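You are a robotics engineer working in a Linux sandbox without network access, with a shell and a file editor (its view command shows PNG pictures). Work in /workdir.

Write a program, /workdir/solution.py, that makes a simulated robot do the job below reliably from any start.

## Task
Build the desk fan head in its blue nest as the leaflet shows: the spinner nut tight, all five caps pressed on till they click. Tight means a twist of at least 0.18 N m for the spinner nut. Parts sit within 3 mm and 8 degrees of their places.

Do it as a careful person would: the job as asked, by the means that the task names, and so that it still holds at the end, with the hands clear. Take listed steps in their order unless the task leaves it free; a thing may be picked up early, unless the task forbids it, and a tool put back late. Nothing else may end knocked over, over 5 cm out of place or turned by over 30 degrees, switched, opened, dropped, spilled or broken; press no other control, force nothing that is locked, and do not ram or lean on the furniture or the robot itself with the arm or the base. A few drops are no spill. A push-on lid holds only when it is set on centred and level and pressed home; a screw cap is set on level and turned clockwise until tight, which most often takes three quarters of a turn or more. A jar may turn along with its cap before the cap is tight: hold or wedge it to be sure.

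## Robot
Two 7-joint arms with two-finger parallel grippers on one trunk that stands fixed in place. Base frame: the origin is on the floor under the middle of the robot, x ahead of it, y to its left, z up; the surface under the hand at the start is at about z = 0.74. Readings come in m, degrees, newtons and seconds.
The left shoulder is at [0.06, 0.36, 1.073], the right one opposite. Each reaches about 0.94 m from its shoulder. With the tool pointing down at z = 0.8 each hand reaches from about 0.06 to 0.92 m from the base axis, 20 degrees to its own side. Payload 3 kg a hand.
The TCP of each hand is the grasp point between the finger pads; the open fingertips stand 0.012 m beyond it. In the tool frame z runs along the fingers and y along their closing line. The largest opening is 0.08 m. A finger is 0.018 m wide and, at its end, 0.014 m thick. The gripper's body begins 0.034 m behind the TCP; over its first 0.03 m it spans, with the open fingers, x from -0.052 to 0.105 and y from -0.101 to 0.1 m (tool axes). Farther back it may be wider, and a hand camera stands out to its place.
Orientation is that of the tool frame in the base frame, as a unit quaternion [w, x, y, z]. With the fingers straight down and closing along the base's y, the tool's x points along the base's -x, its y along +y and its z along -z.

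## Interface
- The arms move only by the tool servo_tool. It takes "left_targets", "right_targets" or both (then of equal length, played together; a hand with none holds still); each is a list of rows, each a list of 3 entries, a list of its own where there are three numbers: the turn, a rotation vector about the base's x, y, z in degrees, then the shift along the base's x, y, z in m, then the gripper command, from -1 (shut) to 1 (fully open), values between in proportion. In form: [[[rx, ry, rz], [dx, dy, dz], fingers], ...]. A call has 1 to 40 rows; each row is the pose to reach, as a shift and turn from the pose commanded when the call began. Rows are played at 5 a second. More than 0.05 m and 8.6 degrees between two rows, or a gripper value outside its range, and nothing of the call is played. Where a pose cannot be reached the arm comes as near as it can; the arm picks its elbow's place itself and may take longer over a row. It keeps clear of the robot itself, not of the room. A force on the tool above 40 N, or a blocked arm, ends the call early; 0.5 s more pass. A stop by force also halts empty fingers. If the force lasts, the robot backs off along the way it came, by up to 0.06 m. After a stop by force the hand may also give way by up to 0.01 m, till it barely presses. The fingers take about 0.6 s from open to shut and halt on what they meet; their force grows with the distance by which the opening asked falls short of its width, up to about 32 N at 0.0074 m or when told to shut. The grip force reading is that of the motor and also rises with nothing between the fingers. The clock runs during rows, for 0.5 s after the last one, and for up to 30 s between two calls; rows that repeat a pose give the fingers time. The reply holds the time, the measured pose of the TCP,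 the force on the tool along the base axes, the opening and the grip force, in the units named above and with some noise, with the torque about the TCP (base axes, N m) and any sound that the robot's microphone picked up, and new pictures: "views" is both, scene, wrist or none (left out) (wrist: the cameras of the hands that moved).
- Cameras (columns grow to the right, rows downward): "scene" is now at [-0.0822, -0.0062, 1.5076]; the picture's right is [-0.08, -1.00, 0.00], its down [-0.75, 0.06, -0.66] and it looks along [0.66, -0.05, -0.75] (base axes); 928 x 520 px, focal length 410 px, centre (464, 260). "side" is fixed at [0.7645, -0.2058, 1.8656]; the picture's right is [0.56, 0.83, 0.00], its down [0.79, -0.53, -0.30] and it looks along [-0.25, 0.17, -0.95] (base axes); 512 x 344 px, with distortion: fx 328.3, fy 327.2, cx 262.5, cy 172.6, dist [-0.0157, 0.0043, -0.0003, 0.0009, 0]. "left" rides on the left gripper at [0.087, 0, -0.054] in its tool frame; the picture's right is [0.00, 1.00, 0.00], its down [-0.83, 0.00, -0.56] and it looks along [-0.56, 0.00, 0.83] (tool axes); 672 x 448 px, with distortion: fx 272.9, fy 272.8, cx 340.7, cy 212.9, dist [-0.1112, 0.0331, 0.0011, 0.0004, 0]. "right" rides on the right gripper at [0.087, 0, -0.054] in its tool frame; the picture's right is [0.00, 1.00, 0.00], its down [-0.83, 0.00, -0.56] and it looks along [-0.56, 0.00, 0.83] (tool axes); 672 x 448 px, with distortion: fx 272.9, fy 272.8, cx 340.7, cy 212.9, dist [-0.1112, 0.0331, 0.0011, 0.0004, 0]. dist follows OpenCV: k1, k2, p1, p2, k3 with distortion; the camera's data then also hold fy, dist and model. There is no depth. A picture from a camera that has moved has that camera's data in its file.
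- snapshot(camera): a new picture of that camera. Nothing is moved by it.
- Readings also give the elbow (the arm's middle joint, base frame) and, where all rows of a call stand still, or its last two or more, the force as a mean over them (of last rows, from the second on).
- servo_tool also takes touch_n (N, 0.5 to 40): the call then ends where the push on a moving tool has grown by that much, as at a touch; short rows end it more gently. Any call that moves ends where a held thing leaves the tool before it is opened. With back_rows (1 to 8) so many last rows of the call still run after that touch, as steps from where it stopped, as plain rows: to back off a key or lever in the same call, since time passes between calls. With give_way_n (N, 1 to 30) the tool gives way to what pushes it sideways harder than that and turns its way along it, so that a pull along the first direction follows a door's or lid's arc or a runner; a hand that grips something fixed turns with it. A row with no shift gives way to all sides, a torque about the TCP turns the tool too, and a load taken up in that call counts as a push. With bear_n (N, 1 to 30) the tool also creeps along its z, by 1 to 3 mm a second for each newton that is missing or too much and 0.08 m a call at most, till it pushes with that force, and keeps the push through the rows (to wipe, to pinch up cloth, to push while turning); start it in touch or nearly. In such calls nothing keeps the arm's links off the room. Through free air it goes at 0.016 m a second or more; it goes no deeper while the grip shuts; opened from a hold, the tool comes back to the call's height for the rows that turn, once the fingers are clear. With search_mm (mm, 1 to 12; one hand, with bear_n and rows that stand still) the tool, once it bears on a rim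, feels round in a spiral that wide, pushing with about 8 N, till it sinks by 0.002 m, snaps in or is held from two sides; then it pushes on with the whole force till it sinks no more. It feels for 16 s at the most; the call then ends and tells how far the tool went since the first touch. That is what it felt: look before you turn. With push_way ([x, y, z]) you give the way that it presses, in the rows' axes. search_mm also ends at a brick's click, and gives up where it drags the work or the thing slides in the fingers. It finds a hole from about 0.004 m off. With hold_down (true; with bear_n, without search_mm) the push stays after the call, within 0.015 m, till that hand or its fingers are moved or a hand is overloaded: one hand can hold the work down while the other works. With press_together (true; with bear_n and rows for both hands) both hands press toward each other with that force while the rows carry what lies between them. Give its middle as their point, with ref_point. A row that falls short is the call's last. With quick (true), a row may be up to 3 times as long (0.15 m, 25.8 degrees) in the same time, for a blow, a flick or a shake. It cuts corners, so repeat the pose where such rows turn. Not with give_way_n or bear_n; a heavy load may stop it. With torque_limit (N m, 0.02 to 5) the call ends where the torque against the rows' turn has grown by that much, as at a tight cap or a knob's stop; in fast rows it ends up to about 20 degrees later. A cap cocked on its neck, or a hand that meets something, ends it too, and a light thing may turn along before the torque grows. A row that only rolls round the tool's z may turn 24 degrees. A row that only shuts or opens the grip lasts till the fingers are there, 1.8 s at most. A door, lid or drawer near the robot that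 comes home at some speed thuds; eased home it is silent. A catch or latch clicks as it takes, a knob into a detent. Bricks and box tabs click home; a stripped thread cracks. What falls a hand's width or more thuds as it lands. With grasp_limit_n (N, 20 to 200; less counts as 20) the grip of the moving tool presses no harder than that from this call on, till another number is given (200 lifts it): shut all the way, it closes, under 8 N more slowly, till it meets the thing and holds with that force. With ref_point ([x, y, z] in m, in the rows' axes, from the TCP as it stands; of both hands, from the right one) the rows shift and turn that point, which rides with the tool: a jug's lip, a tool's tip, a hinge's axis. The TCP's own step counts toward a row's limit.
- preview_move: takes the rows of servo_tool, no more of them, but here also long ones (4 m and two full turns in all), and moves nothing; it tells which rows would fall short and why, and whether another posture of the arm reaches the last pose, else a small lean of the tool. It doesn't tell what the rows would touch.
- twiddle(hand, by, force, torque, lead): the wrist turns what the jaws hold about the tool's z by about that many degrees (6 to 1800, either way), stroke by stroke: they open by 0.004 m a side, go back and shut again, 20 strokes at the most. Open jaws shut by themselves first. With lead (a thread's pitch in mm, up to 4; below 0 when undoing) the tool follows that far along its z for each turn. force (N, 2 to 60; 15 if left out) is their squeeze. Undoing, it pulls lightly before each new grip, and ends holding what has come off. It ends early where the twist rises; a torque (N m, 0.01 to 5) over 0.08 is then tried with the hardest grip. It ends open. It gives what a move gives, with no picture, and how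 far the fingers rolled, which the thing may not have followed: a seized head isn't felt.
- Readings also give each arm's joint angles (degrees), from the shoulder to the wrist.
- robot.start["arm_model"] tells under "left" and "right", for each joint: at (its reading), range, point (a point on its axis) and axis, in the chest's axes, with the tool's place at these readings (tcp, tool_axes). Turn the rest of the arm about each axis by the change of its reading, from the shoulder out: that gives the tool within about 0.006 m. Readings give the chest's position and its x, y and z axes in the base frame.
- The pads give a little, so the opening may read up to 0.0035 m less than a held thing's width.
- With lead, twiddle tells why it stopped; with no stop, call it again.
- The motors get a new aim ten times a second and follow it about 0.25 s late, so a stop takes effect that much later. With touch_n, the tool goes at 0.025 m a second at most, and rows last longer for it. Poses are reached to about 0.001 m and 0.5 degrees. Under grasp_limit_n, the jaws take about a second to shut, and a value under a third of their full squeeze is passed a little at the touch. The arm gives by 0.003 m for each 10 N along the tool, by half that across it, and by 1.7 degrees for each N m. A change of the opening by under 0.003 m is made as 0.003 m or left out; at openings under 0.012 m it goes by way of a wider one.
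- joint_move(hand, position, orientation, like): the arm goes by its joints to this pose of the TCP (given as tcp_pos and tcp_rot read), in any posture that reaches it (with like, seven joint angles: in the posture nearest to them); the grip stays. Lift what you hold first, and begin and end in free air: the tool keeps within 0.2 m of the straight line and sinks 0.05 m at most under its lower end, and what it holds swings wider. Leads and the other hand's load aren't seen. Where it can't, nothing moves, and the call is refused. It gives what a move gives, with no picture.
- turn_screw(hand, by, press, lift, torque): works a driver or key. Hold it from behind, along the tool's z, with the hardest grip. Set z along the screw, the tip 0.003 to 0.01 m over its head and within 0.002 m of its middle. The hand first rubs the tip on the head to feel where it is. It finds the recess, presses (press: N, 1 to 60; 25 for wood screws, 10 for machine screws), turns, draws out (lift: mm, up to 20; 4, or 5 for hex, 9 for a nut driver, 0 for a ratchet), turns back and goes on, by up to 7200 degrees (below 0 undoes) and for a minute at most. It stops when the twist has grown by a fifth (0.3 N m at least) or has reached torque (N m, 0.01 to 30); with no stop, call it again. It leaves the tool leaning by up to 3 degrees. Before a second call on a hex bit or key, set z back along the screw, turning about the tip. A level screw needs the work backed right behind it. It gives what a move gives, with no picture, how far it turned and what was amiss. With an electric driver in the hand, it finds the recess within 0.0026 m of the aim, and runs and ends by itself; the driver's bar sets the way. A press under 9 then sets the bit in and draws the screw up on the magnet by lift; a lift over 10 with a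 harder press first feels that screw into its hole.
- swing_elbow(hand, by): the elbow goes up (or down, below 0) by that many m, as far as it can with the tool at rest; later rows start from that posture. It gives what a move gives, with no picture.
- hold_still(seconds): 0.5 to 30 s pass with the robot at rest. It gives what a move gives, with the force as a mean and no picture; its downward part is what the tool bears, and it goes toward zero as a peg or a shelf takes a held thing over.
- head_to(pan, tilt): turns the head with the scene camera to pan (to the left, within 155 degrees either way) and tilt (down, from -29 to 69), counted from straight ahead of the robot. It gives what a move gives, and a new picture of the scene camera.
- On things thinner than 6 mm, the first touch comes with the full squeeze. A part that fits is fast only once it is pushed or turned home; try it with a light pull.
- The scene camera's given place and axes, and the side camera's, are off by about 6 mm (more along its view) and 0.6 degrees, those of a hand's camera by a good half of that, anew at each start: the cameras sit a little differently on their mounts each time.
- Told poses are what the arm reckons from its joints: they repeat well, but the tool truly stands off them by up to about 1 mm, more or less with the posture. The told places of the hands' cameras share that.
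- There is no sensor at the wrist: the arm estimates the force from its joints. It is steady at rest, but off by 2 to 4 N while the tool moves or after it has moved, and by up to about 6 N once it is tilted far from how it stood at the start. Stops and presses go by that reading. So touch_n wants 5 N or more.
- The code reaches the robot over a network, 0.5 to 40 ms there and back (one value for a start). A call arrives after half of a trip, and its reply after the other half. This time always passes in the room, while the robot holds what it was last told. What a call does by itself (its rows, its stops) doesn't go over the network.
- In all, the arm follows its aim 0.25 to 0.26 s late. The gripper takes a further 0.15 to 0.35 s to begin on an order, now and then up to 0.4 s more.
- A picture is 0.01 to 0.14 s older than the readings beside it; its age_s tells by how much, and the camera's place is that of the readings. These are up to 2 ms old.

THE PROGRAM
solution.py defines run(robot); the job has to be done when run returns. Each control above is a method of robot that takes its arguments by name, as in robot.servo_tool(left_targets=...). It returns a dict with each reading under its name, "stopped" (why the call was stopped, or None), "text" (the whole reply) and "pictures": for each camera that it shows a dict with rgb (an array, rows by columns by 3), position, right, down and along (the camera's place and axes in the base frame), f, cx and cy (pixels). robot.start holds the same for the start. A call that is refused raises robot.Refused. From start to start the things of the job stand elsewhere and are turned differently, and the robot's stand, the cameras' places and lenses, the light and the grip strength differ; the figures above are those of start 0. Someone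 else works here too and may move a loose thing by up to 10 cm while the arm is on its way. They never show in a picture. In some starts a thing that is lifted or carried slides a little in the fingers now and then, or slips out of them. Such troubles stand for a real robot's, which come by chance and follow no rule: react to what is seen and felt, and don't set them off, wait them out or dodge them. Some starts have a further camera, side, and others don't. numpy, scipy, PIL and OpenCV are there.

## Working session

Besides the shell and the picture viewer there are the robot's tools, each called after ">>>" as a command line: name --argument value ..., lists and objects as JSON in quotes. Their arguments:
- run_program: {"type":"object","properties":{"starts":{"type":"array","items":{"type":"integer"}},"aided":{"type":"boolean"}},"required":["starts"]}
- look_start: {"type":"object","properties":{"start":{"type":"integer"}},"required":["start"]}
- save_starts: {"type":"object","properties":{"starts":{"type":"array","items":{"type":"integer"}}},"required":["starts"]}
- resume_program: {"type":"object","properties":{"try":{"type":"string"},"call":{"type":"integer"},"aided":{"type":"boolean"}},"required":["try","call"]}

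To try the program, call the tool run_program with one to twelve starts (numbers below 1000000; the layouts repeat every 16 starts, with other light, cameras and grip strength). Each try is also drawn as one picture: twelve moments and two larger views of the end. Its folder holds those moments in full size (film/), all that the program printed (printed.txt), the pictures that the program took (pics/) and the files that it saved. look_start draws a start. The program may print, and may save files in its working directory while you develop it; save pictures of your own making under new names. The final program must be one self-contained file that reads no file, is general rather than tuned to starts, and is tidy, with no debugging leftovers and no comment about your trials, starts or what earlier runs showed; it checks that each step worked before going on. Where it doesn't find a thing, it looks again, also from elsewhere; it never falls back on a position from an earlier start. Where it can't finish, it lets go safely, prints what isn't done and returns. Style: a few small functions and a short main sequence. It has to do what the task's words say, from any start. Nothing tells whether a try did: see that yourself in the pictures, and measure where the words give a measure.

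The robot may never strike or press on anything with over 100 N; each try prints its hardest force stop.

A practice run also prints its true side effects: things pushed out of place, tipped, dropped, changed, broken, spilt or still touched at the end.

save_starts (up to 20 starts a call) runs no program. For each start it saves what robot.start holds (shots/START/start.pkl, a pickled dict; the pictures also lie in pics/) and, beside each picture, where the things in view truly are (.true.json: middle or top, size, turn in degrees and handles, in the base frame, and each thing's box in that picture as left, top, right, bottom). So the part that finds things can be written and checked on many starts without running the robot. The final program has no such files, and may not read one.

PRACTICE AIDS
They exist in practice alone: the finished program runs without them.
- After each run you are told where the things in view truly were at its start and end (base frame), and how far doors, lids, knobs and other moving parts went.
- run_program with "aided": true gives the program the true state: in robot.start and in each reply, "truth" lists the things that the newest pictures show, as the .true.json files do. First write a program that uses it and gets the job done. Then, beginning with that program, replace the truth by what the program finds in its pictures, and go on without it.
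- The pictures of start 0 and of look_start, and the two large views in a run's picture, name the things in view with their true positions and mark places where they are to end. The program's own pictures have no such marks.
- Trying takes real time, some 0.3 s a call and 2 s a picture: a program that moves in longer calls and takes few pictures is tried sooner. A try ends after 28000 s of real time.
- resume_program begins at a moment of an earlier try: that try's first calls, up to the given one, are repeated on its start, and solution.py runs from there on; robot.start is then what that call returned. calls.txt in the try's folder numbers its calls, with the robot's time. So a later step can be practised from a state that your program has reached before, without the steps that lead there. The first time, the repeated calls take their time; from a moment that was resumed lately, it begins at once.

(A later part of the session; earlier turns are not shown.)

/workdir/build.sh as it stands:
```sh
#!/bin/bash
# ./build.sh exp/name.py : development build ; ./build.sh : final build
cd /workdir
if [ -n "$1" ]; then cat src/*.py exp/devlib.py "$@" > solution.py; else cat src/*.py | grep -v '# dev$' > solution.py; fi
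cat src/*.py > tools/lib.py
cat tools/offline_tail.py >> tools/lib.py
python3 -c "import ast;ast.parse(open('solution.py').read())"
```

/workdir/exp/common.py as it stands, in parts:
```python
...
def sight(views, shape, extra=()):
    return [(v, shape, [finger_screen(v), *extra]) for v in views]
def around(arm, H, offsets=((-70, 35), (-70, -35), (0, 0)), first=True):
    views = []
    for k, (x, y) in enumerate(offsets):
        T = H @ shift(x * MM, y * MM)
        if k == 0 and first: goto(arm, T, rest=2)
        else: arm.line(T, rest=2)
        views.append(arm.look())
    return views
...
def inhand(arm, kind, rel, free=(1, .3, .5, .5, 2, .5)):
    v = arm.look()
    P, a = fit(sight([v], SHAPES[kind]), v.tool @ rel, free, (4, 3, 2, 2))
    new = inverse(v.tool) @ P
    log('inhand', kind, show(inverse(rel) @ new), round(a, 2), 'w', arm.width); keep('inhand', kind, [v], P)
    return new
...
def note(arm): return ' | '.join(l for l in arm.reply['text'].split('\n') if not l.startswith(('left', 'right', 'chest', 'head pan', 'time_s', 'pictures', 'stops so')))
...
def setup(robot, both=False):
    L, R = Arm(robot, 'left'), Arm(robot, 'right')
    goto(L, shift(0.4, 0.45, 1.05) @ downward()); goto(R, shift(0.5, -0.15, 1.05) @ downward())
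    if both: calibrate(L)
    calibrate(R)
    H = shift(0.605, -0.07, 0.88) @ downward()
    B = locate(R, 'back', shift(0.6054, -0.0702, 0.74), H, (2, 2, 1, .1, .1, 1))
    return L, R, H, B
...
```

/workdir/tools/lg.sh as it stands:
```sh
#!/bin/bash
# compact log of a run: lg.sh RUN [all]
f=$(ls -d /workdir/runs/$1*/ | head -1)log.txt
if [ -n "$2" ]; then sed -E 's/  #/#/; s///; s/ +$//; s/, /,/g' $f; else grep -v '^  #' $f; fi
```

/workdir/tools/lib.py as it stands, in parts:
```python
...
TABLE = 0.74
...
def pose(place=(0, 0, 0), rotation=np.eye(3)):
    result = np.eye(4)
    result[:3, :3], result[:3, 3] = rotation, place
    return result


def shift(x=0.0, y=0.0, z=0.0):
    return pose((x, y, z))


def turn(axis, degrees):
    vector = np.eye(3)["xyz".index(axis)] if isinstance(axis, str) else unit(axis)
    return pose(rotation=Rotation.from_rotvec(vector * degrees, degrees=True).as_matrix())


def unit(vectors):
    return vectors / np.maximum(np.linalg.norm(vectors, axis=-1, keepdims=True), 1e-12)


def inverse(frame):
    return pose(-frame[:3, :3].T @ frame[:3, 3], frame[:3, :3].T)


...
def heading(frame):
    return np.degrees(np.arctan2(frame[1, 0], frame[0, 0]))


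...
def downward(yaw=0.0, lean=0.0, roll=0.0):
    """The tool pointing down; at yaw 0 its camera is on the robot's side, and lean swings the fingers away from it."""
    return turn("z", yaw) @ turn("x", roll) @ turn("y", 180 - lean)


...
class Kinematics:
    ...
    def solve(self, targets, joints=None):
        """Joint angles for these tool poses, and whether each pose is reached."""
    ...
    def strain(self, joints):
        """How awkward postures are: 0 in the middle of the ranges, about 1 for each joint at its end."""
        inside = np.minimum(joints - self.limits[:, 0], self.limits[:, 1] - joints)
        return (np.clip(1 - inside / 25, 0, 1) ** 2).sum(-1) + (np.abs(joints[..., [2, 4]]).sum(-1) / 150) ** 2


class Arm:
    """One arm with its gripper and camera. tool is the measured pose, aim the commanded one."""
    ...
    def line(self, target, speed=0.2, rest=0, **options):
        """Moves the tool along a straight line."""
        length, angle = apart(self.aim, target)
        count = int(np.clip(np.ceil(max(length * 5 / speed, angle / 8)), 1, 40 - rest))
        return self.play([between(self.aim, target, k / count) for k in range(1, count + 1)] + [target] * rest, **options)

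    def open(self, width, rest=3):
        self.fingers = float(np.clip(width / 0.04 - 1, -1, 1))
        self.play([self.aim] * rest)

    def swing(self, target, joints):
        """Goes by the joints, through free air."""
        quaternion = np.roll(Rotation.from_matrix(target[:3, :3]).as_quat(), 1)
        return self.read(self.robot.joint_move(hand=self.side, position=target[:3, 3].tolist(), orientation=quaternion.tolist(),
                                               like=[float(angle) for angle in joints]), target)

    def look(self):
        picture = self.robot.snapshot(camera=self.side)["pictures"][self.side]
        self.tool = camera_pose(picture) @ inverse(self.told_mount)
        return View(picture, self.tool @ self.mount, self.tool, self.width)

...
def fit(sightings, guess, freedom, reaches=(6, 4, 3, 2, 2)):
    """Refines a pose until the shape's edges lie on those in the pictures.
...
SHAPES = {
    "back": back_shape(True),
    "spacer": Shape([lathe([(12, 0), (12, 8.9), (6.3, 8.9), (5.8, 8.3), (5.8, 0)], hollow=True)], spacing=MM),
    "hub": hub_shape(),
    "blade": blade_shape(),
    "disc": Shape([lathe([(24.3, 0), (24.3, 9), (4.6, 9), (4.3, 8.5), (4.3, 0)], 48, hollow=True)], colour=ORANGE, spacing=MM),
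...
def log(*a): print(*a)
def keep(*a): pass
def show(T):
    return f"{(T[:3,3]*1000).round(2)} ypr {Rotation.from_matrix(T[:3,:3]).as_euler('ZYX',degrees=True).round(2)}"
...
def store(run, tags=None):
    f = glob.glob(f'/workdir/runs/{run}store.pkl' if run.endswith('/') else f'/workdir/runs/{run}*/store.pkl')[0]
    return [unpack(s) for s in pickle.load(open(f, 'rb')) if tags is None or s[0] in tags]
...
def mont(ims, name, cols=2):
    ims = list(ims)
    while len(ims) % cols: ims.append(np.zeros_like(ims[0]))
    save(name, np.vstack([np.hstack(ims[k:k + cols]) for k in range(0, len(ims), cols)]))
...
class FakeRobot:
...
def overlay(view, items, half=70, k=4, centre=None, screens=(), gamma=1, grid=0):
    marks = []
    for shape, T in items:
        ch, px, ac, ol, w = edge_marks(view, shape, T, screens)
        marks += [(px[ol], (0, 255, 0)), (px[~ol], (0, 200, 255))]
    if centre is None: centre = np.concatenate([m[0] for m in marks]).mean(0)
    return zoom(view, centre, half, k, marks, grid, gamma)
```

View /workdir/start0/pics/000_scene.png

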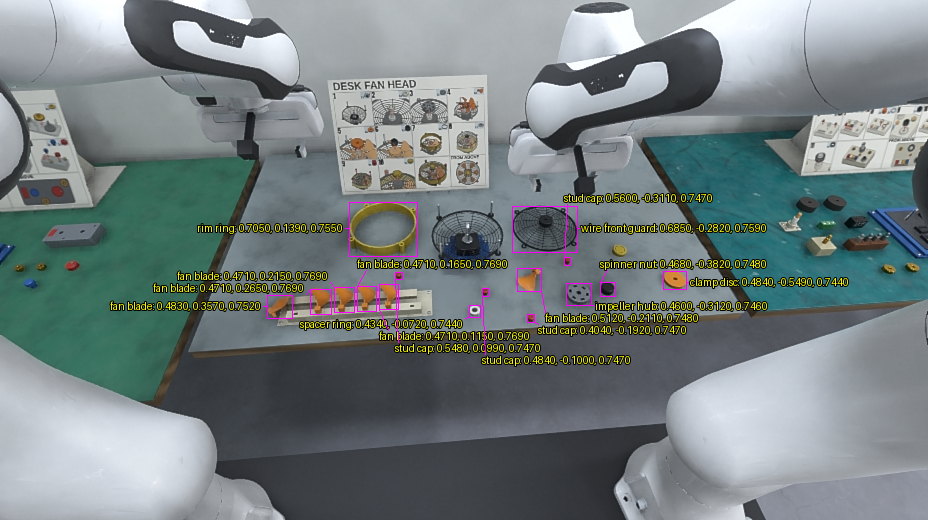

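>>> run_program --starts '[8,9,10,11,12,13,14,15]'

```text
start 8: the program ran to its end; ended at 57 s after 41 calls; force stops 0; side effects: none; picture: runs/018_start8/film.png
truly, at the start (base frame, m): spacer ring middle [0.443, -0.329, 0.744], turned 170.0 degrees; impeller hub middle [0.515, -0.556, 0.746], turned 169.0 degrees; fan blade middle [0.495, 0.29, 0.756], turned -16.0 degrees; fan blade middle [0.483, 0.416, 0.748], turned -54.0 degrees; fan blade middle [0.617, 0.346, 0.748], turned -147.0 degrees; fan blade middle [0.632, 0.296, 0.748], turned -7.0 degrees; fan blade middle [0.465, -0.129, 0.748], turned -15.0 degrees; fan blade middle [0.471, 0.065, 0.769], turned 0.0 degrees; clamp disc middle [0.625, -0.224, 0.744], turned 150.0 degrees; rim ring middle [0.662, 0.138, 0.755], turned 20.0 degrees; wire front guard middle [0.686, -0.399, 0.759], turned -174.0 degrees; spinner nut middle [0.779, -0.22, 0.748], turned 177.0 degrees; stud cap middle [0.45, -0.054, 0.747], turned 45.0 degrees; stud cap middle [0.477, -0.286, 0.747], turned -114.0 degrees; stud cap middle [0.526, 0.14, 0.747], turned -129.0 degrees; stud cap middle [0.513, -0.341, 0.747], turned 17.0 degrees
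truly, at the end (base frame, m): spacer ring middle [0.443, -0.329, 0.744], turned 170.0 degrees; impeller hub middle [0.515, -0.556, 0.746], turned 169.0 degrees; fan blade middle [0.495, 0.29, 0.756], turned -16.0 degrees; fan blade middle [0.483, 0.416, 0.748], turned -54.0 degrees; fan blade middle [0.617, 0.346, 0.748], turned -147.0 degrees; fan blade middle [0.632, 0.296, 0.748], turned -7.0 degrees; fan blade middle [0.465, -0.129, 0.748], turned -15.0 degrees; fan blade middle [0.471, 0.065, 0.769], turned 0.0 degrees; clamp disc middle [0.625, -0.224, 0.744], turned 150.0 degrees; rim ring middle [0.662, 0.138, 0.755], turned 20.0 degrees; wire front guard middle [0.686, -0.399, 0.759], turned -174.0 degrees; spinner nut middle [0.779, -0.22, 0.748], turned 177.0 degrees; stud cap middle [0.45, -0.054, 0.747], turned 45.0 degrees; stud cap middle [0.477, -0.286, 0.747], turned -114.0 degrees; stud cap middle [0.526, 0.14, 0.747], turned -129.0 degrees; stud cap middle [0.513, -0.341, 0.747], turned 17.0 degrees

start 9: the program ran to its end; ended at 56 s after 41 calls; force stops 0; side effects: none; picture: runs/018_start9/film.png
truly, at the start (base frame, m): spacer ring middle [0.583, -0.256, 0.744], turned 87.0 degrees; impeller hub middle [0.548, -0.319, 0.746], turned -20.0 degrees; fan blade middle [0.537, 0.507, 0.748], turned -112.0 degrees; fan blade middle [0.521, 0.315, 0.769], turned 0.0 degrees; fan blade middle [0.462, 0.223, 0.749], turned -94.0 degrees; fan blade middle [0.799, 0.092, 0.748], turned -128.0 degrees; fan blade middle [0.573, 0.161, 0.751], turned -133.0 degrees; fan blade middle [0.497, -0.026, 0.748], turned -3.0 degrees; clamp disc middle [0.735, -0.487, 0.744], turned 7.0 degrees; rim ring middle [0.729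, 0.32, 0.755], turned -111.0 degrees; wire front guard middle [0.716, -0.296, 0.759], turned -78.0 degrees; spinner nut middle [0.679, 0.126, 0.748], turned -130.0 degrees; stud cap middle [0.515, -0.088, 0.747], turned 74.0 degrees; stud cap middle [0.568, -0.188, 0.747], turned -15.0 degrees; stud cap middle [0.58, -0.141, 0.747], turned 73.0 degrees; stud cap middle [0.474, -0.415, 0.747], turned -73.0 degrees
truly, at the end (base frame, m): spacer ring middle [0.583, -0.256, 0.744], turned 87.0 degrees; impeller hub middle [0.548, -0.319, 0.746], turned -20.0 degrees; fan blade middle [0.537, 0.507, 0.748], turned -112.0 degrees; fan blade middle [0.521, 0.315, 0.769], turned 0.0 degrees; fan blade middle [0.462, 0.223, 0.749], turned -94.0 degrees; fan blade middle [0.799, 0.092, 0.748], turned -128.0 degrees; fan blade middle [0.573, 0.161, 0.751], turned -133.0 degrees; fan blade middle [0.497, -0.026, 0.748], turned -3.0 degrees; clamp disc middle [0.735, -0.487, 0.744], turned 7.0 degrees; rim ring middle [0.729, 0.32, 0.755], turned -111.0 degrees; wire front guard middle [0.716, -0.296, 0.759], turned -78.0 degrees; spinner nut middle [0.679, 0.126, 0.748], turned -130.0 degrees; stud cap middle [0.515, -0.088, 0.747], turned 74.0 degrees; stud cap middle [0.568, -0.188, 0.747], turned -15.0 degrees; stud cap middle [0.58, -0.141, 0.747], turned 73.0 degrees; stud cap middle [0.474, -0.415, 0.747], turned -73.0 degrees

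start 10: the program ran to its end; ended at 57 s after 40 calls; force stops 0; side effects: none; picture: runs/018_start10/film.png
truly, at the start (base frame, m): spacer ring middle [0.793, -0.048, 0.744], turned -33.0 degrees; impeller hub middle [0.738, -0.511, 0.746], turned -85.0 degrees; fan blade middle [0.522, 0.315, 0.769], turned 0.0 degrees; fan blade middle [0.644, 0.063, 0.748], turned -17.0 degrees; fan blade middle [0.521, 0.215, 0.769], turned 0.0 degrees; fan blade middle [0.613, 0.356, 0.748], turned -62.0 degrees; fan blade middle [0.504, 0.385, 0.748], turned -3.0 degrees; fan blade middle [0.522, 0.065, 0.769], turned 0.0 degrees; clamp disc middle [0.553, -0.406, 0.744], turned -170.0 degrees; rim ring middle [0.728, 0.207, 0.755], turned -87.0 degrees; wire front guard middle [0.724, -0.345, 0.759], turned -83.0 degrees; spinner nut middle [0.478, -0.515, 0.748], turned 171.0 degrees; stud cap middle [0.598, 0.214, 0.747], turned 106.0 degrees; stud cap middle [0.506, -0.337, 0.747], turned 94.0 degrees; stud cap middle [0.758, 0.044, 0.747], turned -140.0 degrees; stud cap middle [0.568, -0.491, 0.747], turned -168.0 degrees
truly, at the end (base frame, m): spacer ring middle [0.793, -0.048, 0.744], turned -33.0 degrees; impeller hub middle [0.738, -0.511, 0.746], turned -85.0 degrees; fan blade middle [0.522, 0.315, 0.769], turned 0.0 degrees; fan blade middle [0.644, 0.063, 0.748], turned -17.0 degrees; fan blade middle [0.521, 0.215, 0.769], turned 0.0 degrees; fan blade middle [0.613, 0.356, 0.748], turned -62.0 degrees; fan blade middle [0.504, 0.385, 0.748], turned -3.0 degrees; fan blade middle [0.522, 0.065, 0.769], turned 0.0 degrees; clamp disc middle [0.553, -0.406, 0.744], turned -170.0 degrees; rim ring middle [0.728, 0.207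, 0.755], turned -87.0 degrees; wire front guard middle [0.724, -0.345, 0.759], turned -83.0 degrees; spinner nut middle [0.478, -0.515, 0.748], turned 171.0 degrees; stud cap middle [0.506, -0.337, 0.747], turned 94.0 degrees; stud cap middle [0.758, 0.044, 0.747], turned -140.0 degrees; stud cap middle [0.568, -0.491, 0.747], turned -168.0 degrees; centre cap middle [0.794, -0.143, 0.745], turned 115.0 degrees

start 11: the program ran to its end; ended at 56 s after 40 calls; force stops 0; side effects: none; picture: runs/018_start11/film.png
truly, at the start (base frame, m): spacer ring middle [0.447, -0.516, 0.744], turned -80.0 degrees; impeller hub middle [0.439, -0.321, 0.746], turned 50.0 degrees; fan blade middle [0.421, 0.265, 0.769], turned 0.0 degrees; fan blade middle [0.421, 0.215, 0.769], turned 0.0 degrees; fan blade middle [0.497, 0.239, 0.748], turned -96.0 degrees; fan blade middle [0.399, 0.4, 0.748], turned 76.0 degrees; fan blade middle [0.446, 0.085, 0.756], turned 154.0 degrees; fan blade middle [0.61, 0.316, 0.748], turned 136.0 degrees; clamp disc middle [0.422, -0.591, 0.744], turned -110.0 degrees; rim ring middle [0.639, 0.138, 0.755], turned -85.0 degrees; wire front guard middle [0.652, -0.419, 0.759], turned 114.0 degrees; spinner nut middle [0.444, -0.429, 0.748], turned 123.0 degrees; stud cap middle [0.708, -0.19, 0.747], turned -176.0 degrees; stud cap middle [0.383, -0.077, 0.747], turned -70.0 degrees; stud cap middle [0.495, -0.422, 0.747], turned -38.0 degrees; stud cap middle [0.445, -0.122, 0.747], turned 141.0 degrees
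truly, at the end (base frame, m): spacer ring middle [0.447, -0.516, 0.744], turned -80.0 degrees; impeller hub middle [0.439, -0.321, 0.746], turned 50.0 degrees; fan blade middle [0.421, 0.265, 0.769], turned 0.0 degrees; fan blade middle [0.421, 0.215, 0.769], turned 0.0 degrees; fan blade middle [0.497, 0.239, 0.748], turned -96.0 degrees; fan blade middle [0.399, 0.4, 0.748], turned 76.0 degrees; fan blade middle [0.446, 0.085, 0.756], turned 154.0 degrees; fan blade middle [0.61, 0.316, 0.748], turned 136.0 degrees; clamp disc middle [0.422, -0.591, 0.744], turned -110.0 degrees; rim ring middle [0.639, 0.138, 0.755], turned -85.0 degrees; wire front guard middle [0.652, -0.419, 0.759], turned 114.0 degrees; spinner nut middle [0.444, -0.429, 0.748], turned 123.0 degrees; stud cap middle [0.708, -0.19, 0.747], turned -176.0 degrees; stud cap middle [0.383, -0.077, 0.747], turned -70.0 degrees; stud cap middle [0.495, -0.422, 0.747], turned -38.0 degrees; stud cap middle [0.445, -0.122, 0.747], turned 141.0 degrees

start 12: the program ran to its end; ended at 55 s after 40 calls; force stops 0; side effects: none; picture: runs/018_start12/film.png
truly, at the start (base frame, m): spacer ring middle [0.846, -0.241, 0.744], turned 132.0 degrees; impeller hub middle [0.903, -0.139, 0.746], turned -74.0 degrees; fan blade middle [0.646, 0.444, 0.748], turned -5.0 degrees; fan blade middle [0.743, 0.378, 0.748], turned -95.0 degrees; fan blade middle [0.621, 0.215, 0.769], turned 0.0 degrees; fan blade middle [0.715, 0.246, 0.748], turned 70.0 degrees; fan blade middle [0.721, 0.077, 0.748], turned 64.0 degrees; fan blade middle [0.654, 0.077, 0.756], turned 107.0 degrees; clamp disc middle [0.749, -0.558, 0.744], turned 20.0 degrees; rim ring middle [0.868, 0.19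, 0.755], turned -174.0 degrees; wire front guard middle [0.843, -0.381, 0.759], turned 6.0 degrees; spinner nut middle [0.627, -0.523, 0.748], turned -71.0 degrees; stud cap middle [0.61, -0.162, 0.747], turned -94.0 degrees; stud cap middle [0.747, 0.149, 0.747], turned 64.0 degrees; stud cap middle [0.697, -0.341, 0.747], turned -70.0 degrees; stud cap middle [0.638, -0.004, 0.747], turned 134.0 degrees
truly, at the end (base frame, m): spacer ring middle [0.846, -0.241, 0.744], turned 132.0 degrees; impeller hub middle [0.903, -0.139, 0.746], turned -74.0 degrees; fan blade middle [0.646, 0.444, 0.748], turned -5.0 degrees; fan blade middle [0.743, 0.378, 0.748], turned -95.0 degrees; fan blade middle [0.621, 0.215, 0.769], turned 0.0 degrees; fan blade middle [0.715, 0.246, 0.748], turned 70.0 degrees; fan blade middle [0.721, 0.077, 0.748], turned 64.0 degrees; fan blade middle [0.654, 0.077, 0.756], turned 107.0 degrees; clamp disc middle [0.749, -0.558, 0.744], turned 20.0 degrees; rim ring middle [0.868, 0.19, 0.755], turned -174.0 degrees; wire front guard middle [0.843, -0.381, 0.759], turned 6.0 degrees; spinner nut middle [0.627, -0.523, 0.748], turned -71.0 degrees; stud cap middle [0.61, -0.162, 0.747], turned -94.0 degrees; stud cap middle [0.747, 0.149, 0.747], turned 64.0 degrees; stud cap middle [0.697, -0.341, 0.747], turned -70.0 degrees; stud cap middle [0.638, -0.004, 0.747], turned 134.0 degrees

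start 13: the program ran to its end; ended at 58 s after 41 calls; force stops 0; side effects: none; picture: runs/018_start13/film.png
truly, at the start (base frame, m): spacer ring middle [0.587, -0.021, 0.744], turned 34.0 degrees; impeller hub middle [0.5, -0.322, 0.746], turned 65.0 degrees; fan blade middle [0.584, 0.05, 0.748], turned 84.0 degrees; fan blade middle [0.679, 0.225, 0.748], turned 56.0 degrees; fan blade middle [0.521, 0.066, 0.769], turned 0.0 degrees; fan blade middle [0.521, 0.016, 0.769], turned 0.0 degrees; fan blade middle [0.521, -0.034, 0.769], turned 0.0 degrees; fan blade middle [0.501, -0.221, 0.748], turned -150.0 degrees; clamp disc middle [0.583, -0.545, 0.744], turned 79.0 degrees; rim ring middle [0.753, 0.012, 0.755], turned 127.0 degrees; wire front guard middle [0.757, -0.486, 0.759], turned 124.0 degrees; spinner nut middle [0.456, -0.094, 0.748], turned -68.0 degrees; stud cap middle [0.451, 0.053, 0.747], turned -33.0 degrees; stud cap middle [0.712, -0.337, 0.747], turned -116.0 degrees; stud cap middle [0.444, -0.014, 0.747], turned 60.0 degrees; stud cap middle [0.526, -0.154, 0.747], turned -64.0 degrees
truly, at the end (base frame, m): spacer ring middle [0.587, -0.021, 0.744], turned 34.0 degrees; impeller hub middle [0.5, -0.322, 0.746], turned 65.0 degrees; fan blade middle [0.584, 0.05, 0.748], turned 84.0 degrees; fan blade middle [0.679, 0.225, 0.748], turned 56.0 degrees; fan blade middle [0.521, 0.066, 0.769], turned 0.0 degrees; fan blade middle [0.521, 0.016, 0.769], turned 0.0 degrees; fan blade middle [0.521, -0.034, 0.769], turned 0.0 degrees; fan blade middle [0.501, -0.221, 0.748], turned -150.0 degrees; clamp disc middle [0.583, -0.545, 0.744], turned 79.0 degrees; rim ring middle [0.753, 0.012, 0.755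], turned 127.0 degrees; wire front guard middle [0.757, -0.486, 0.759], turned 124.0 degrees; spinner nut middle [0.456, -0.094, 0.748], turned -68.0 degrees; stud cap middle [0.451, 0.053, 0.747], turned -33.0 degrees; stud cap middle [0.712, -0.337, 0.747], turned -116.0 degrees; stud cap middle [0.444, -0.014, 0.747], turned 60.0 degrees; stud cap middle [0.526, -0.154, 0.747], turned -64.0 degrees

start 14: the program ran to its end; ended at 55 s after 40 calls; force stops 0; side effects: none; picture: runs/018_start14/film.png
truly, at the start (base frame, m): spacer ring middle [0.672, -0.229, 0.744], turned 151.0 degrees; impeller hub middle [0.686, -0.385, 0.746], turned -167.0 degrees; fan blade middle [0.728, 0.358, 0.748], turned -141.0 degrees; fan blade middle [0.67, 0.267, 0.752], turned -143.0 degrees; fan blade middle [0.564, 0.304, 0.755], turned -63.0 degrees; fan blade middle [0.621, 0.165, 0.769], turned 0.0 degrees; fan blade middle [0.608, -0.12, 0.748], turned 134.0 degrees; fan blade middle [0.61, 0.048, 0.76], turned 86.0 degrees; clamp disc middle [0.714, -0.515, 0.744], turned -49.0 degrees; rim ring middle [0.865, 0.164, 0.755], turned -127.0 degrees; wire front guard middle [0.854, -0.336, 0.759], turned -1.0 degrees; spinner nut middle [0.598, -0.327, 0.748], turned 118.0 degrees; stud cap middle [0.685, 0.13, 0.747], turned 127.0 degrees; stud cap middle [0.73, -0.196, 0.747], turned -46.0 degrees; stud cap middle [0.638, -0.177, 0.747], turned 138.0 degrees; stud cap middle [0.712, 0.096, 0.747], turned -178.0 degrees
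truly, at the end (base frame, m): spacer ring middle [0.672, -0.229, 0.744], turned 151.0 degrees; impeller hub middle [0.686, -0.385, 0.746], turned -167.0 degrees; fan blade middle [0.728, 0.358, 0.748], turned -141.0 degrees; fan blade middle [0.67, 0.267, 0.752], turned -143.0 degrees; fan blade middle [0.564, 0.304, 0.755], turned -63.0 degrees; fan blade middle [0.621, 0.165, 0.769], turned 0.0 degrees; fan blade middle [0.608, -0.12, 0.748], turned 134.0 degrees; fan blade middle [0.61, 0.048, 0.76], turned 86.0 degrees; clamp disc middle [0.714, -0.515, 0.744], turned -49.0 degrees; rim ring middle [0.865, 0.164, 0.755], turned -127.0 degrees; wire front guard middle [0.854, -0.336, 0.759], turned -1.0 degrees; spinner nut middle [0.598, -0.327, 0.748], turned 118.0 degrees; stud cap middle [0.685, 0.13, 0.747], turned 127.0 degrees; stud cap middle [0.73, -0.196, 0.747], turned -46.0 degrees; stud cap middle [0.638, -0.177, 0.747], turned 138.0 degrees; stud cap middle [0.712, 0.096, 0.747], turned -178.0 degrees

start 15: the program ran to its end; ended at 56 s after 41 calls; force stops 0; side effects: none; picture: runs/018_start15/film.png
truly, at the start (base frame, m): spacer ring middle [0.566, -0.015, 0.744], turned -170.0 degrees; impeller hub middle [0.767, -0.184, 0.746], turned -137.0 degrees; fan blade middle [0.397, 0.125, 0.747], turned 107.0 degrees; fan blade middle [0.57, 0.1, 0.748], turned 65.0 degrees; fan blade middle [0.564, 0.31, 0.748], turned 30.0 degrees; fan blade middle [0.46, 0.318, 0.748], turned -109.0 degrees; fan blade middle [0.424, -0.064, 0.748], turned -88.0 degrees; fan blade middle [0.696, -0.007, 0.748], turned -28.0 degrees; clamp disc middle [0.454, -0.432, 0.744], turned 9.0 degrees; rim ring middle [0.724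, 0.119, 0.755], turned 89.0 degrees; wire front guard middle [0.697, -0.516, 0.759], turned 64.0 degrees; spinner nut middle [0.456, -0.151, 0.748], turned -146.0 degrees; stud cap middle [0.742, -0.328, 0.747], turned 39.0 degrees; stud cap middle [0.77, -0.286, 0.747], turned 17.0 degrees; stud cap middle [0.692, -0.35, 0.747], turned -7.0 degrees; stud cap middle [0.409, -0.345, 0.747], turned 24.0 degrees
truly, at the end (base frame, m): spacer ring middle [0.566, -0.015, 0.744], turned -170.0 degrees; impeller hub middle [0.767, -0.184, 0.746], turned -137.0 degrees; fan blade middle [0.397, 0.125, 0.747], turned 107.0 degrees; fan blade middle [0.57, 0.1, 0.748], turned 65.0 degrees; fan blade middle [0.564, 0.31, 0.748], turned 30.0 degrees; fan blade middle [0.46, 0.318, 0.748], turned -109.0 degrees; fan blade middle [0.424, -0.064, 0.748], turned -88.0 degrees; fan blade middle [0.696, -0.007, 0.748], turned -28.0 degrees; clamp disc middle [0.454, -0.432, 0.744], turned 9.0 degrees; rim ring middle [0.724, 0.119, 0.755], turned 89.0 degrees; wire front guard middle [0.697, -0.516, 0.759], turned 64.0 degrees; spinner nut middle [0.456, -0.151, 0.748], turned -146.0 degrees; stud cap middle [0.742, -0.328, 0.747], turned 39.0 degrees; stud cap middle [0.77, -0.286, 0.747], turned 17.0 degrees; stud cap middle [0.692, -0.35, 0.747], turned -7.0 degrees; stud cap middle [0.409, -0.345, 0.747], turned 24.0 degrees
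```

```bash
cd /workdir/tools && python3 -c "
from lib import *
S=store('017_start3/')
mont([s[2].rgb for s in S][:9],'a.png',3)
"
```

```text
(no output)
```

View /workdir/tmp/a.png

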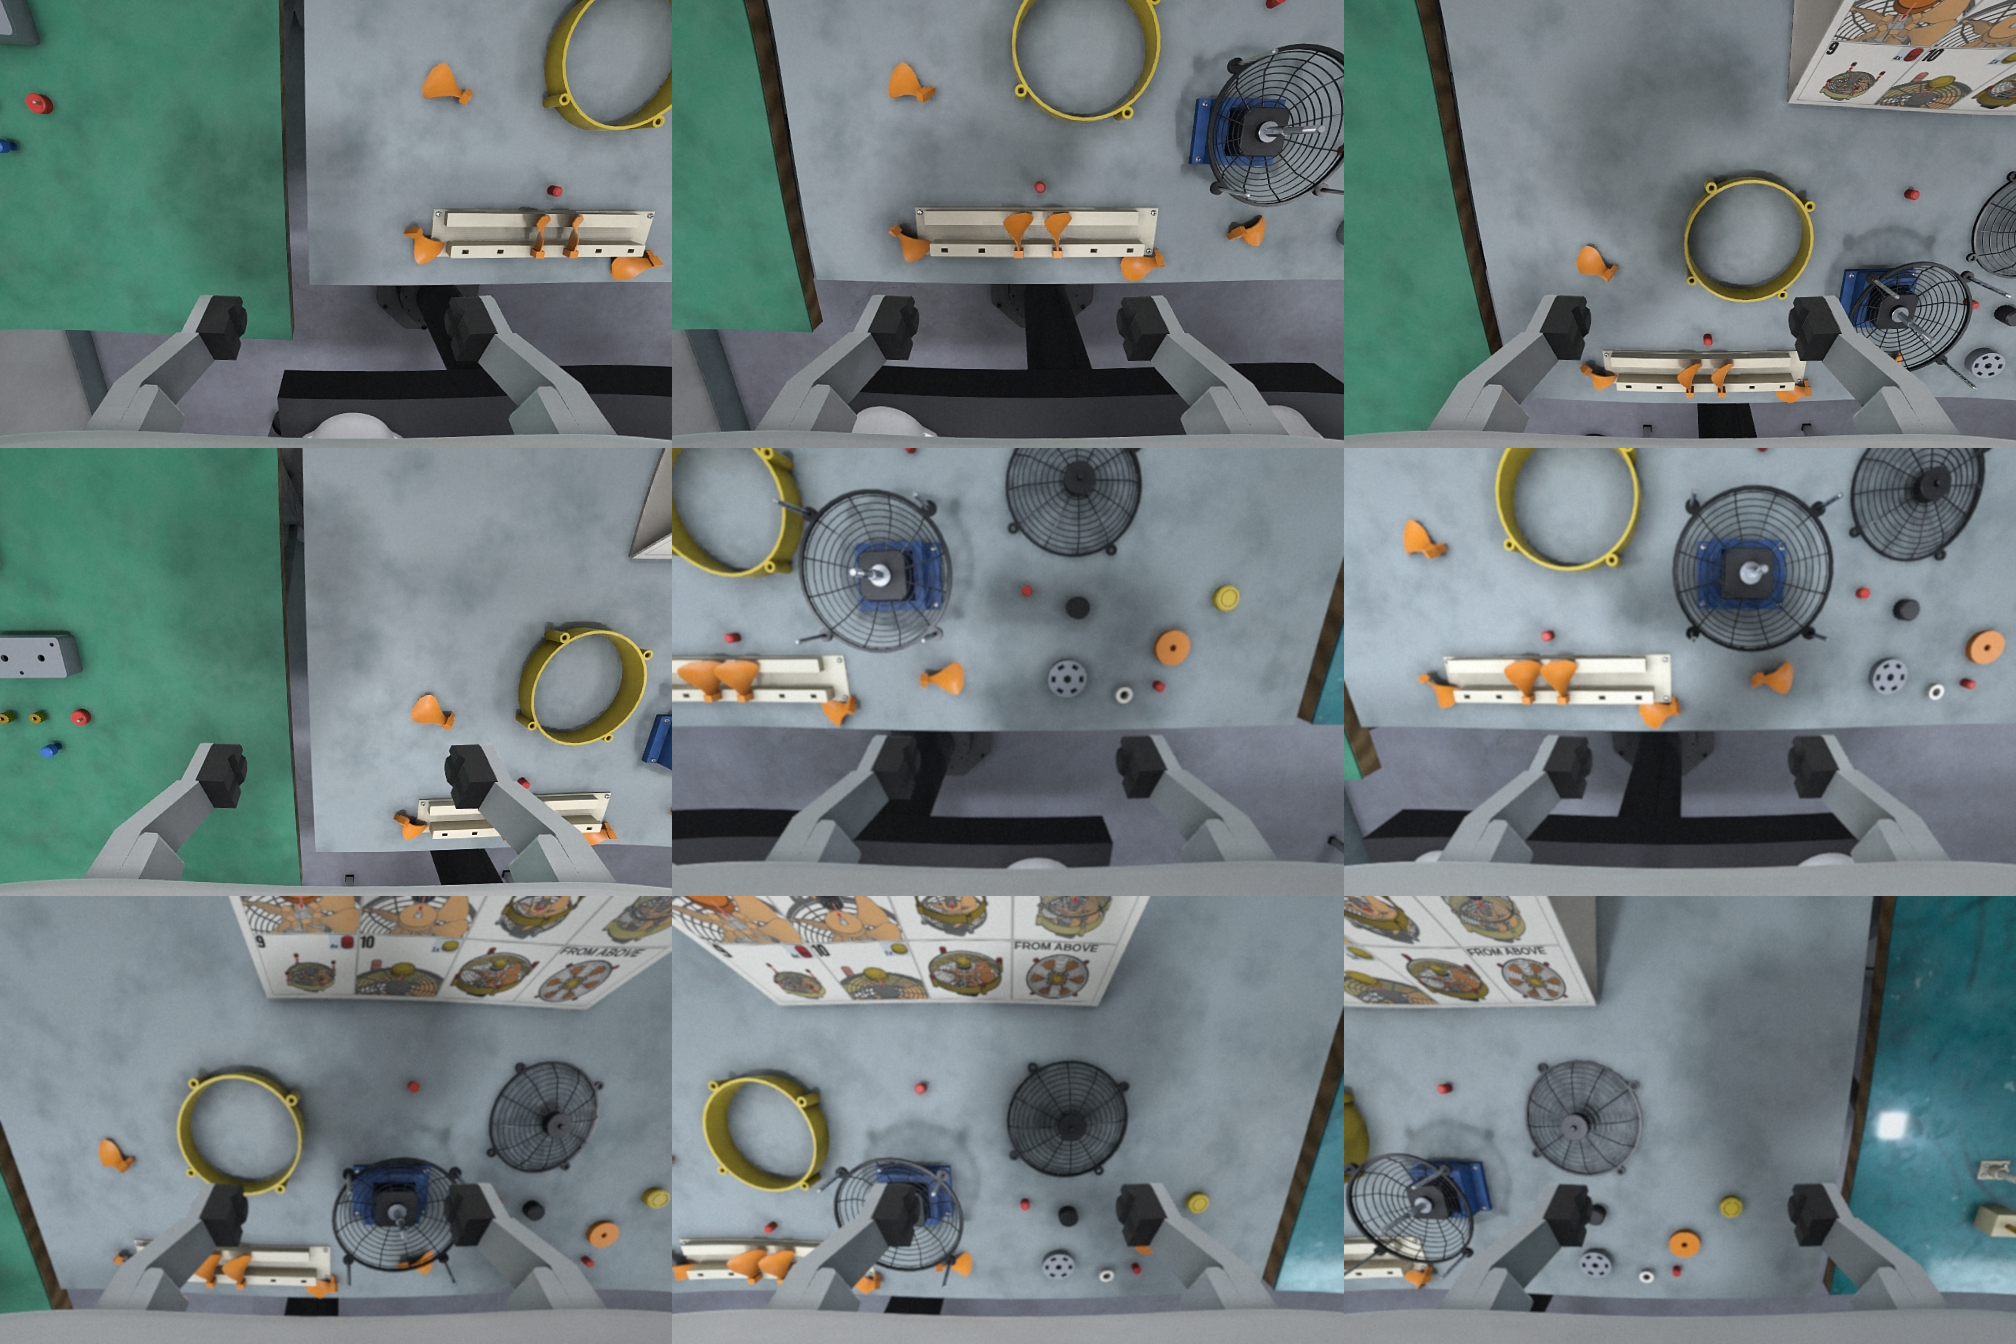

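```bash
cd /workdir/tools && cat > h1.py <<'E'
from lib import *
rb=FakeRobot(0); L,R=Arm(rb,'left'),Arm(rb,'right')
def axes_pose(place,y,z):
    y=unit(np.array(y,float)); z=unit(np.array(z,float)); return pose(place,np.stack([np.cross(y,z),y,z],1))
LY=turn('y',17)@turn('x',-44)
ROOT=inverse(shift(z=.0105)@LY)@shift(0.002,0.002,0.014)@downward()
GRIP = shift(0.009, 0, 0.0145) @ downward()
n=turn('x',37.5)[:3,2]
TIP=[axes_pose((0.052,0,0.0093),s*n,(-1,0,0)) for s in (1,-1)]
C=[]
for x,y,z,az,el,ro in itertools.product((0.42,0.5),(-0.1,0,0.1),(0.9,),(60,90,120),(20,35,50),range(-90,91,30)):
    C.append(((x,y,z,az,el,ro),shift(x,y,z)@turn('z',az)@turn('y',-el)@turn('x',ro)))
F=np.array([c[1] for c in C])
t=time.time()
def cost(arm,G):
    q,ok=arm.chain.solve(F@G); return arm.chain.strain(q)+100*~ok,q
a,qa=cost(R,ROOT); b,qb=cost(R,GRIP); 
for k in (0,1):
    c,qc=cost(L,TIP[k]); tot=a+b+c
    print(k,(tot<50).sum(),len(tot))
    for i in np.argsort(tot)[:5]: print(C[i][0],tot[i].round(2),qa[i].round(),qb[i].round(),qc[i].round())
print(time.time()-t, R.chain.limits.T)
E
python3 h1.py
```

```text
0 154 378
(0.5, -0.1, 0.9, 120, 50, 0) 0.46 [   7.   49.   11.   85.   31.  114. -122.] [   7.   16.    9.  126.   52.   65. -139.] [  2.  21.  43. 137.   1. -11. -76.]
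(0.42, -0.1, 0.9, 60, 50, 90) 0.52 [   7.   71.   15.   81.   46.  149. -100.] [   2.   41.   12.  106.   44.  110. -112.] [ 27.  16.  14. 123.  52.  47. -81.]
(0.42, -0.1, 0.9, 90, 50, 60) 0.54 [  12.   63.   11.   79.   34.  142. -106.] [   8.   31.   10.  111.   36.   99. -117.] [  35.    9.   14.  134.   76.   24. -103.]
(0.5, -0.1, 0.9, 60, 50, 60) 0.56 [ -5.  64.  19.  82.  50. 127. -97.] [  -2.   30.   12.  115.   54.   86. -110.] [  21.   25.   16.  109.   44.   52. -107.]
(0.5, -0.1, 0.9, 90, 50, 30) 0.58 [   2.   56.   14.   81.   40.  122. -106.] [   4.   22.   10.  120.   49.   74. -119.] [  25.   17.   18.  123.   64.   27. -127.]
1 193 378
(0.5, 0.1, 0.9, 60, 20, 0) 0.56 [ 16.  30.  22. 113.  67.  50. -79.] [ 37.  21.  10. 122.   5.  18. -20.] [ -4.  26.  11. 118.  56.  85. -17.]
(0.5, -0.1, 0.9, 60, 50, 60) 0.56 [ -5.  64.  19.  82.  50. 127. -97.] [  -2.   30.   12.  115.   54.   86. -110.] [ 21.  25.  16. 109.  44.  52.  73.]
(0.5, -0.1, 0.9, 90, 50, 30) 0.58 [   2.   56.   14.   81.   40.  122. -106.] [   4.   22.   10.  120.   49.   74. -119.] [ 25.  17.  18. 123.  64.  27.  53.]
(0.42, -0.1, 0.9, 60, 50, 60) 0.58 [  -2.   53.   15.  102.   49.  122. -108.] [   3.   20.    9.  130.   58.   83. -115.] [ 27.  15.  14. 123.  52.  47.  70.]
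(0.5, 0, 0.9, 60, 20, 0) 0.6 [ 11.  23.  15. 123.  67.  58. -86.] [ 28.  12.  12. 135.  18.  15. -37.] [  3.  29.  15. 115.  62.  78. -13.]
0.3677642345428467 [[-158.  -93. -158.   38. -158.  -27. -203.]
 [ 158.   93.  158.  160.  158.  173.  113.]]
```

```bash
cd /workdir && cat > exp/e8.py <<'E'
def axes_pose(place,y,z):
    y=unit(np.array(y,float)); z=unit(np.array(z,float)); return pose(place,np.stack([np.cross(y,z),y,z],1))
def jm(arm, T):
    q, ok = arm.chain.solve([T]); log('ik', ok, q.round()); arm.swing(T, q[0])
def experiment(robot):
    L, R, H, B = setup(robot, True)
    S = SHAPES['blade']
    P = shift(0.53237, -0.22555, 0.7505) @ turn('z', 132) @ turn('y', 17) @ turn('x', -44)
    root = lambda P: shift(*P[:2, 3], TABLE) @ turn('z', heading(P)) @ shift(0.002, 0.002, 0.014) @ downward()
    views = around(R, shift(z=0.04) @ root(P))
    P, a = fit(sight(views, S), P, (2, 2, 1, 3, 3, 3)); log('lying', show(P), round(a, 2)); keep('lying', views, P)
    G = root(P); R.open(0.036); R.line(shift(z=0.006) @ G, 0.1); R.line(G, 0.01, rest=1, touch_n=6)
    R.open(0, 6); rel = inverse(R.tool) @ P; keep('closed', [R.look()], P); R.line(shift(z=0.06) @ G, rest=2)
    rel = inhand(R, 'blade', rel, (1, 1, 1, 3, 3, 3))
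    F = shift(0.44, -0.05, 0.95) @ turn('z', 90) @ turn('y', -45) @ turn('x', 40)
    R.line(shift(z=0.2) @ G); jm(R, F @ inverse(rel))
    rel = inhand(R, 'blade', rel, (1, 1, 1, 3, 3, 3)); F = R.tool @ rel
    TIP = axes_pose((0.052, 0, 0.0093), turn('x', 37.5)[:3, 2], (-1, 0, 0))
    jm(L, F @ TIP @ shift(z=-0.08)); views = []
    for d in ((0, 0, -0.08), (-0.04, 0, -0.05), (0, 0, -0.03)):
        L.line(F @ TIP @ shift(*d), rest=2); views.append(L.look())
    F2, a = fit(sight(views, S), F, (2, 2, 2, 2, 2, 2)); log('seen by left', show(inverse(F) @ F2), round(a, 2)); keep('left', views, F2)
    L.open(0.02); L.line(F2 @ TIP, 0.03, rest=1, touch_n=6); log(note(L), L.force)
    L.open(0, 6); log('both', L.width, L.force, R.force); relL = inverse(L.tool) @ F2; keep('both', [L.look(), R.look()], F2)
    R.open(0.04, 5); relL = inhand(L, 'blade', relL, (1, 1, 1, 3, 3, 3))
    R.line(R.aim @ shift(z=-0.04), rest=1)
    F = L.tool @ relL; views = []
    for d in ((-0.04, 0, -0.05), (0, 0, -0.03)):
        R.line(F @ GRIP @ shift(*d), rest=2); views.append(R.look())
    F3, a = fit(sight(views, S), F, (2, 2, 2, 2, 2, 2)); log('seen by right', show(inverse(F) @ F3), round(a, 2)); keep('right', views, F3)
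    R.open(0.024); R.line(F3 @ GRIP, 0.03, rest=1, touch_n=6); R.open(0, 6); log('both', R.width, L.force, R.force)
    rel = inverse(R.tool) @ F3
    L.open(0.02, 5); L.line(L.aim @ shift(z=-0.06)); log('width', R.width)
    rel = inhand(R, 'blade', rel, (1, 1, 1, 3, 3, 3)); log('vs canonical', show(rel @ GRIP))
E
./build.sh exp/common.py exp/e8.py
```

```text
(no output)
```

>>> run_program --starts '[0]'

```text
start 0: the program ran to its end; ended at 77 s after 66 calls; force stops 3, the hardest at 61 N; side effects: none; picture: runs/019_start0/film.png
truly, at the start (base frame, m): spacer ring middle [0.434, -0.072, 0.744], turned -28.0 degrees; impeller hub middle [0.46, -0.312, 0.746], turned 11.0 degrees; fan blade middle [0.483, 0.357, 0.752], turned -51.0 degrees; fan blade middle [0.471, 0.265, 0.769], turned 0.0 degrees; fan blade middle [0.471, 0.215, 0.769], turned 0.0 degrees; fan blade middle [0.471, 0.165, 0.769], turned 0.0 degrees; fan blade middle [0.471, 0.115, 0.769], turned 0.0 degrees; fan blade middle [0.512, -0.211, 0.748], turned 132.0 degrees; clamp disc middle [0.484, -0.549, 0.744], turned -75.0 degrees; rim ring middle [0.705, 0.139, 0.755], turned -102.0 degrees; wire front guard middle [0.685, -0.282, 0.759], turned 89.0 degrees; spinner nut middle [0.468, -0.382, 0.748], turned -65.0 degrees; stud cap middle [0.548, 0.099, 0.747], turned -74.0 degrees; stud cap middle [0.404, -0.192, 0.747], turned 44.0 degrees; stud cap middle [0.484, -0.1, 0.747], turned 122.0 degrees; stud cap middle [0.56, -0.311, 0.747], turned 62.0 degrees
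truly, at the end (base frame, m): spacer ring middle [0.434, -0.072, 0.744], turned -28.0 degrees; impeller hub middle [0.46, -0.312, 0.746], turned 11.0 degrees; fan blade middle [0.483, 0.357, 0.752], turned -51.0 degrees; fan blade middle [0.471, 0.265, 0.769], turned 0.0 degrees; fan blade middle [0.471, 0.215, 0.769], turned 0.0 degrees; fan blade middle [0.471, 0.165, 0.769], turned 0.0 degrees; fan blade middle [0.471, 0.115, 0.769], turned 0.0 degrees; fan blade middle [0.512, -0.211, 0.748], turned 132.0 degrees; clamp disc middle [0.484, -0.549, 0.744], turned -75.0 degrees; rim ring middle [0.705, 0.139, 0.755], turned -102.0 degrees; wire front guard middle [0.685, -0.282, 0.759], turned 89.0 degrees; spinner nut middle [0.468, -0.382, 0.748], turned -65.0 degrees; stud cap middle [0.548, 0.099, 0.747], turned -74.0 degrees; stud cap middle [0.404, -0.192, 0.747], turned 44.0 degrees; stud cap middle [0.484, -0.1, 0.747], turned 122.0 degrees; stud cap middle [0.56, -0.311, 0.747], turned 62.0 degrees
```

```bash
cd /workdir && tools/lg.sh 019 all | tail -n +40 | cut -c1-220
```

```text
#49 ser l t58 p[446.0,3.1,1013.5] F[1.2,-0.9,2.7] w20.4
#50 ser l t59 p[446.5,-18.5,992.1] F[1.2,1.5,1.2] w20.4 {'touch_n': 6}
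 [1.2 1.5 1.2]
#51 ser l t62 p[446.5,-18.4,992.2] F[1.2,1.5,1.3] w0.0
both 0.0 [1.2 1.5 1.3] [ 1.2  5.3 -1.4]
#54 ser r t64 p[464.4,-52.5,974.8] F[2.0,5.3,-1.3] w40.0
inhand blade [-0.11 -0.21  0.06] ypr [ 0.08 -0.05  0.22] 0.01 w 0.0
#56 ser r t65 p[501.6,-64.7,970.5] F[-0.5,5.0,-1.3] w40.0
#57 ser r t67 p[482.7,-50.5,1020.1] F[2.6,2.8,-1.7] w40.0
#59 ser r t68 p[470.0,-67.9,980.8] F[0.9,3.7,-1.3] w40.0
seen by right [-1.07  0.52 -0.87] ypr [ 0.44  0.56 -0.08] 0.08
#61 ser r t70 p[470.0,-67.9,980.8] F[0.9,3.8,-1.1] w24.0
#62 ser r t72 p[449.1,-52.4,963.9] F[3.9,1.5,0.4] w24.0 {'touch_n': 6}
#63 ser r t74 p[449.2,-52.5,964.0] F[2.1,3.1,-1.5] w0.0
both 0.0 [1.2 1.5 1.3] [ 2.1  3.1 -1.5]
#64 ser l t76 p[446.8,-18.3,992.7] F[-0.5,-0.3,0.9] w20.0
#65 ser l t77 p[446.3,23.9,1034.6] F[1.0,0.6,-0.2] w20.0
width 0.0
inhand blade [ 0.   -0.02  0.  ] ypr [0.26 0.24 0.25] 0.06 w 0.0
vs canonical [ 0.02 -0.11  0.35] ypr [-0.27  0.28 -0.18]
cpu 1.091536719
```

```bash
cd /workdir && tools/lg.sh 019 all | sed -n 14,40p | cut -c1-260; cd tools; python3 -c "
from lib import *
S=store('019',['lying','closed','inhand'])
mont([overlay(v,[(SHAPES['blade'],s[-1])],(80,55),4) for s in S[:3] for v in s[-2][-2:]],'a.png',2)
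"
```

```text
#18 ser r t22 p[675.2,-35.3,879.9] F[1.2,-1.8,1.4] w79.9
#20 ser r t24 p[674.7,-105.1,880.1] F[0.4,0.7,1.5] w79.9
#22 ser r t25 p[604.9,-70.6,880.1] F[0.7,-1.1,2.3] w79.9
locate back [605.82 -70.01 739.82] ypr [-0.08 -0.1   0.02] 0.8
#24 ser r t26 p[604.9,-70.5,969.6] F[-0.7,1.5,0.8] w79.9
#25 joi r t30 p[457.1,-196.4,970.2] F[0.7,0.4,-0.4] w79.9
#26 ser r t32 p[456.7,-196.8,794.3] F[2.2,-1.6,0.9] w79.9
#28 ser r t33 p[459.4,-194.5,795.1] F[-2.4,-5.0,2.2] w79.9  stopped in row 2 (right hand): the force on the tool passed its limit at 61 N (the readings are from after the stop); the commanded pose is now the measured one
#30 ser r t34 p[467.1,-201.4,796.0] F[-3.5,-4.6,4.0] w79.9  stopped in row 2 (right hand): the force on the tool passed its limit at 60 N (the readings are from after the stop); the commanded pose is now the measured one
lying [ 531.68 -225.22  750.81] ypr [131.8   16.99 -43.81] 0.81
#32 ser r t36 p[465.9,-202.1,796.1] F[0.4,0.7,0.5] w35.7
#33 ser r t37 p[482.9,-213.4,788.6] F[1.9,-1.6,0.8] w35.7  stopped in row 3 (right hand): the force on the tool passed its limit at 45 N (the readings are from after the stop); the commanded pose is now the measured one
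#34 ser r t41 p[504.9,-219.3,771.4] F[-1.5,-3.4,2.2] w35.7 {'touch_n': 6} stopped in row 17 (right hand): the force on the tool changed by as much as was asked; the commanded pose now lies on the row's line,as far along as the tool got
#35 ser r t43 p[504.4,-219.1,771.3] F[-0.7,-2.4,3.8] w0.0
#37 ser r t44 p[528.3,-224.2,813.3] F[0.3,-1.6,0.6] w0.0
inhand blade [ 0.04 -0.09  0.03] ypr [-0.1  -0.05  0.16] 0.01 w 0.0
#39 ser r t46 p[528.4,-224.4,952.9] F[0.3,-0.5,-1.2] w0.0
ik [ True] [[  7.  48.  14.  87.  45. 126. -96.]]
#40 joi r t48 p[464.4,-52.6,975.1] F[1.2,5.3,-1.4] w0.0
inhand blade [0. 0. 0.] ypr [0.   0.01 0.  ] 0.0 w 0.0
ik [ True] [[  32.  -13.    1.  143.   65.   41. -118.]]
#42 joi l t52 p[445.8,37.8,1049.3] F[1.4,-0.9,0.1] w80.0
#43 ser l t53 p[446.0,38.2,1049.3] F[1.5,-0.7,0.1] w80.0
#45 ser l t54 p[437.2,-10.8,1055.5] F[0.9,-0.5,1.7] w80.0
#47 ser l t56 p[446.1,3.1,1013.4] F[1.2,-0.9,2.8] w80.0
seen by left [ 0.01 -0.56  0.71] ypr [0.08 0.22 0.22] 0.06
#49 ser l t58 p[446.0,3.1,1013.5] F[1.2,-0.9,2.7] w20.4
```

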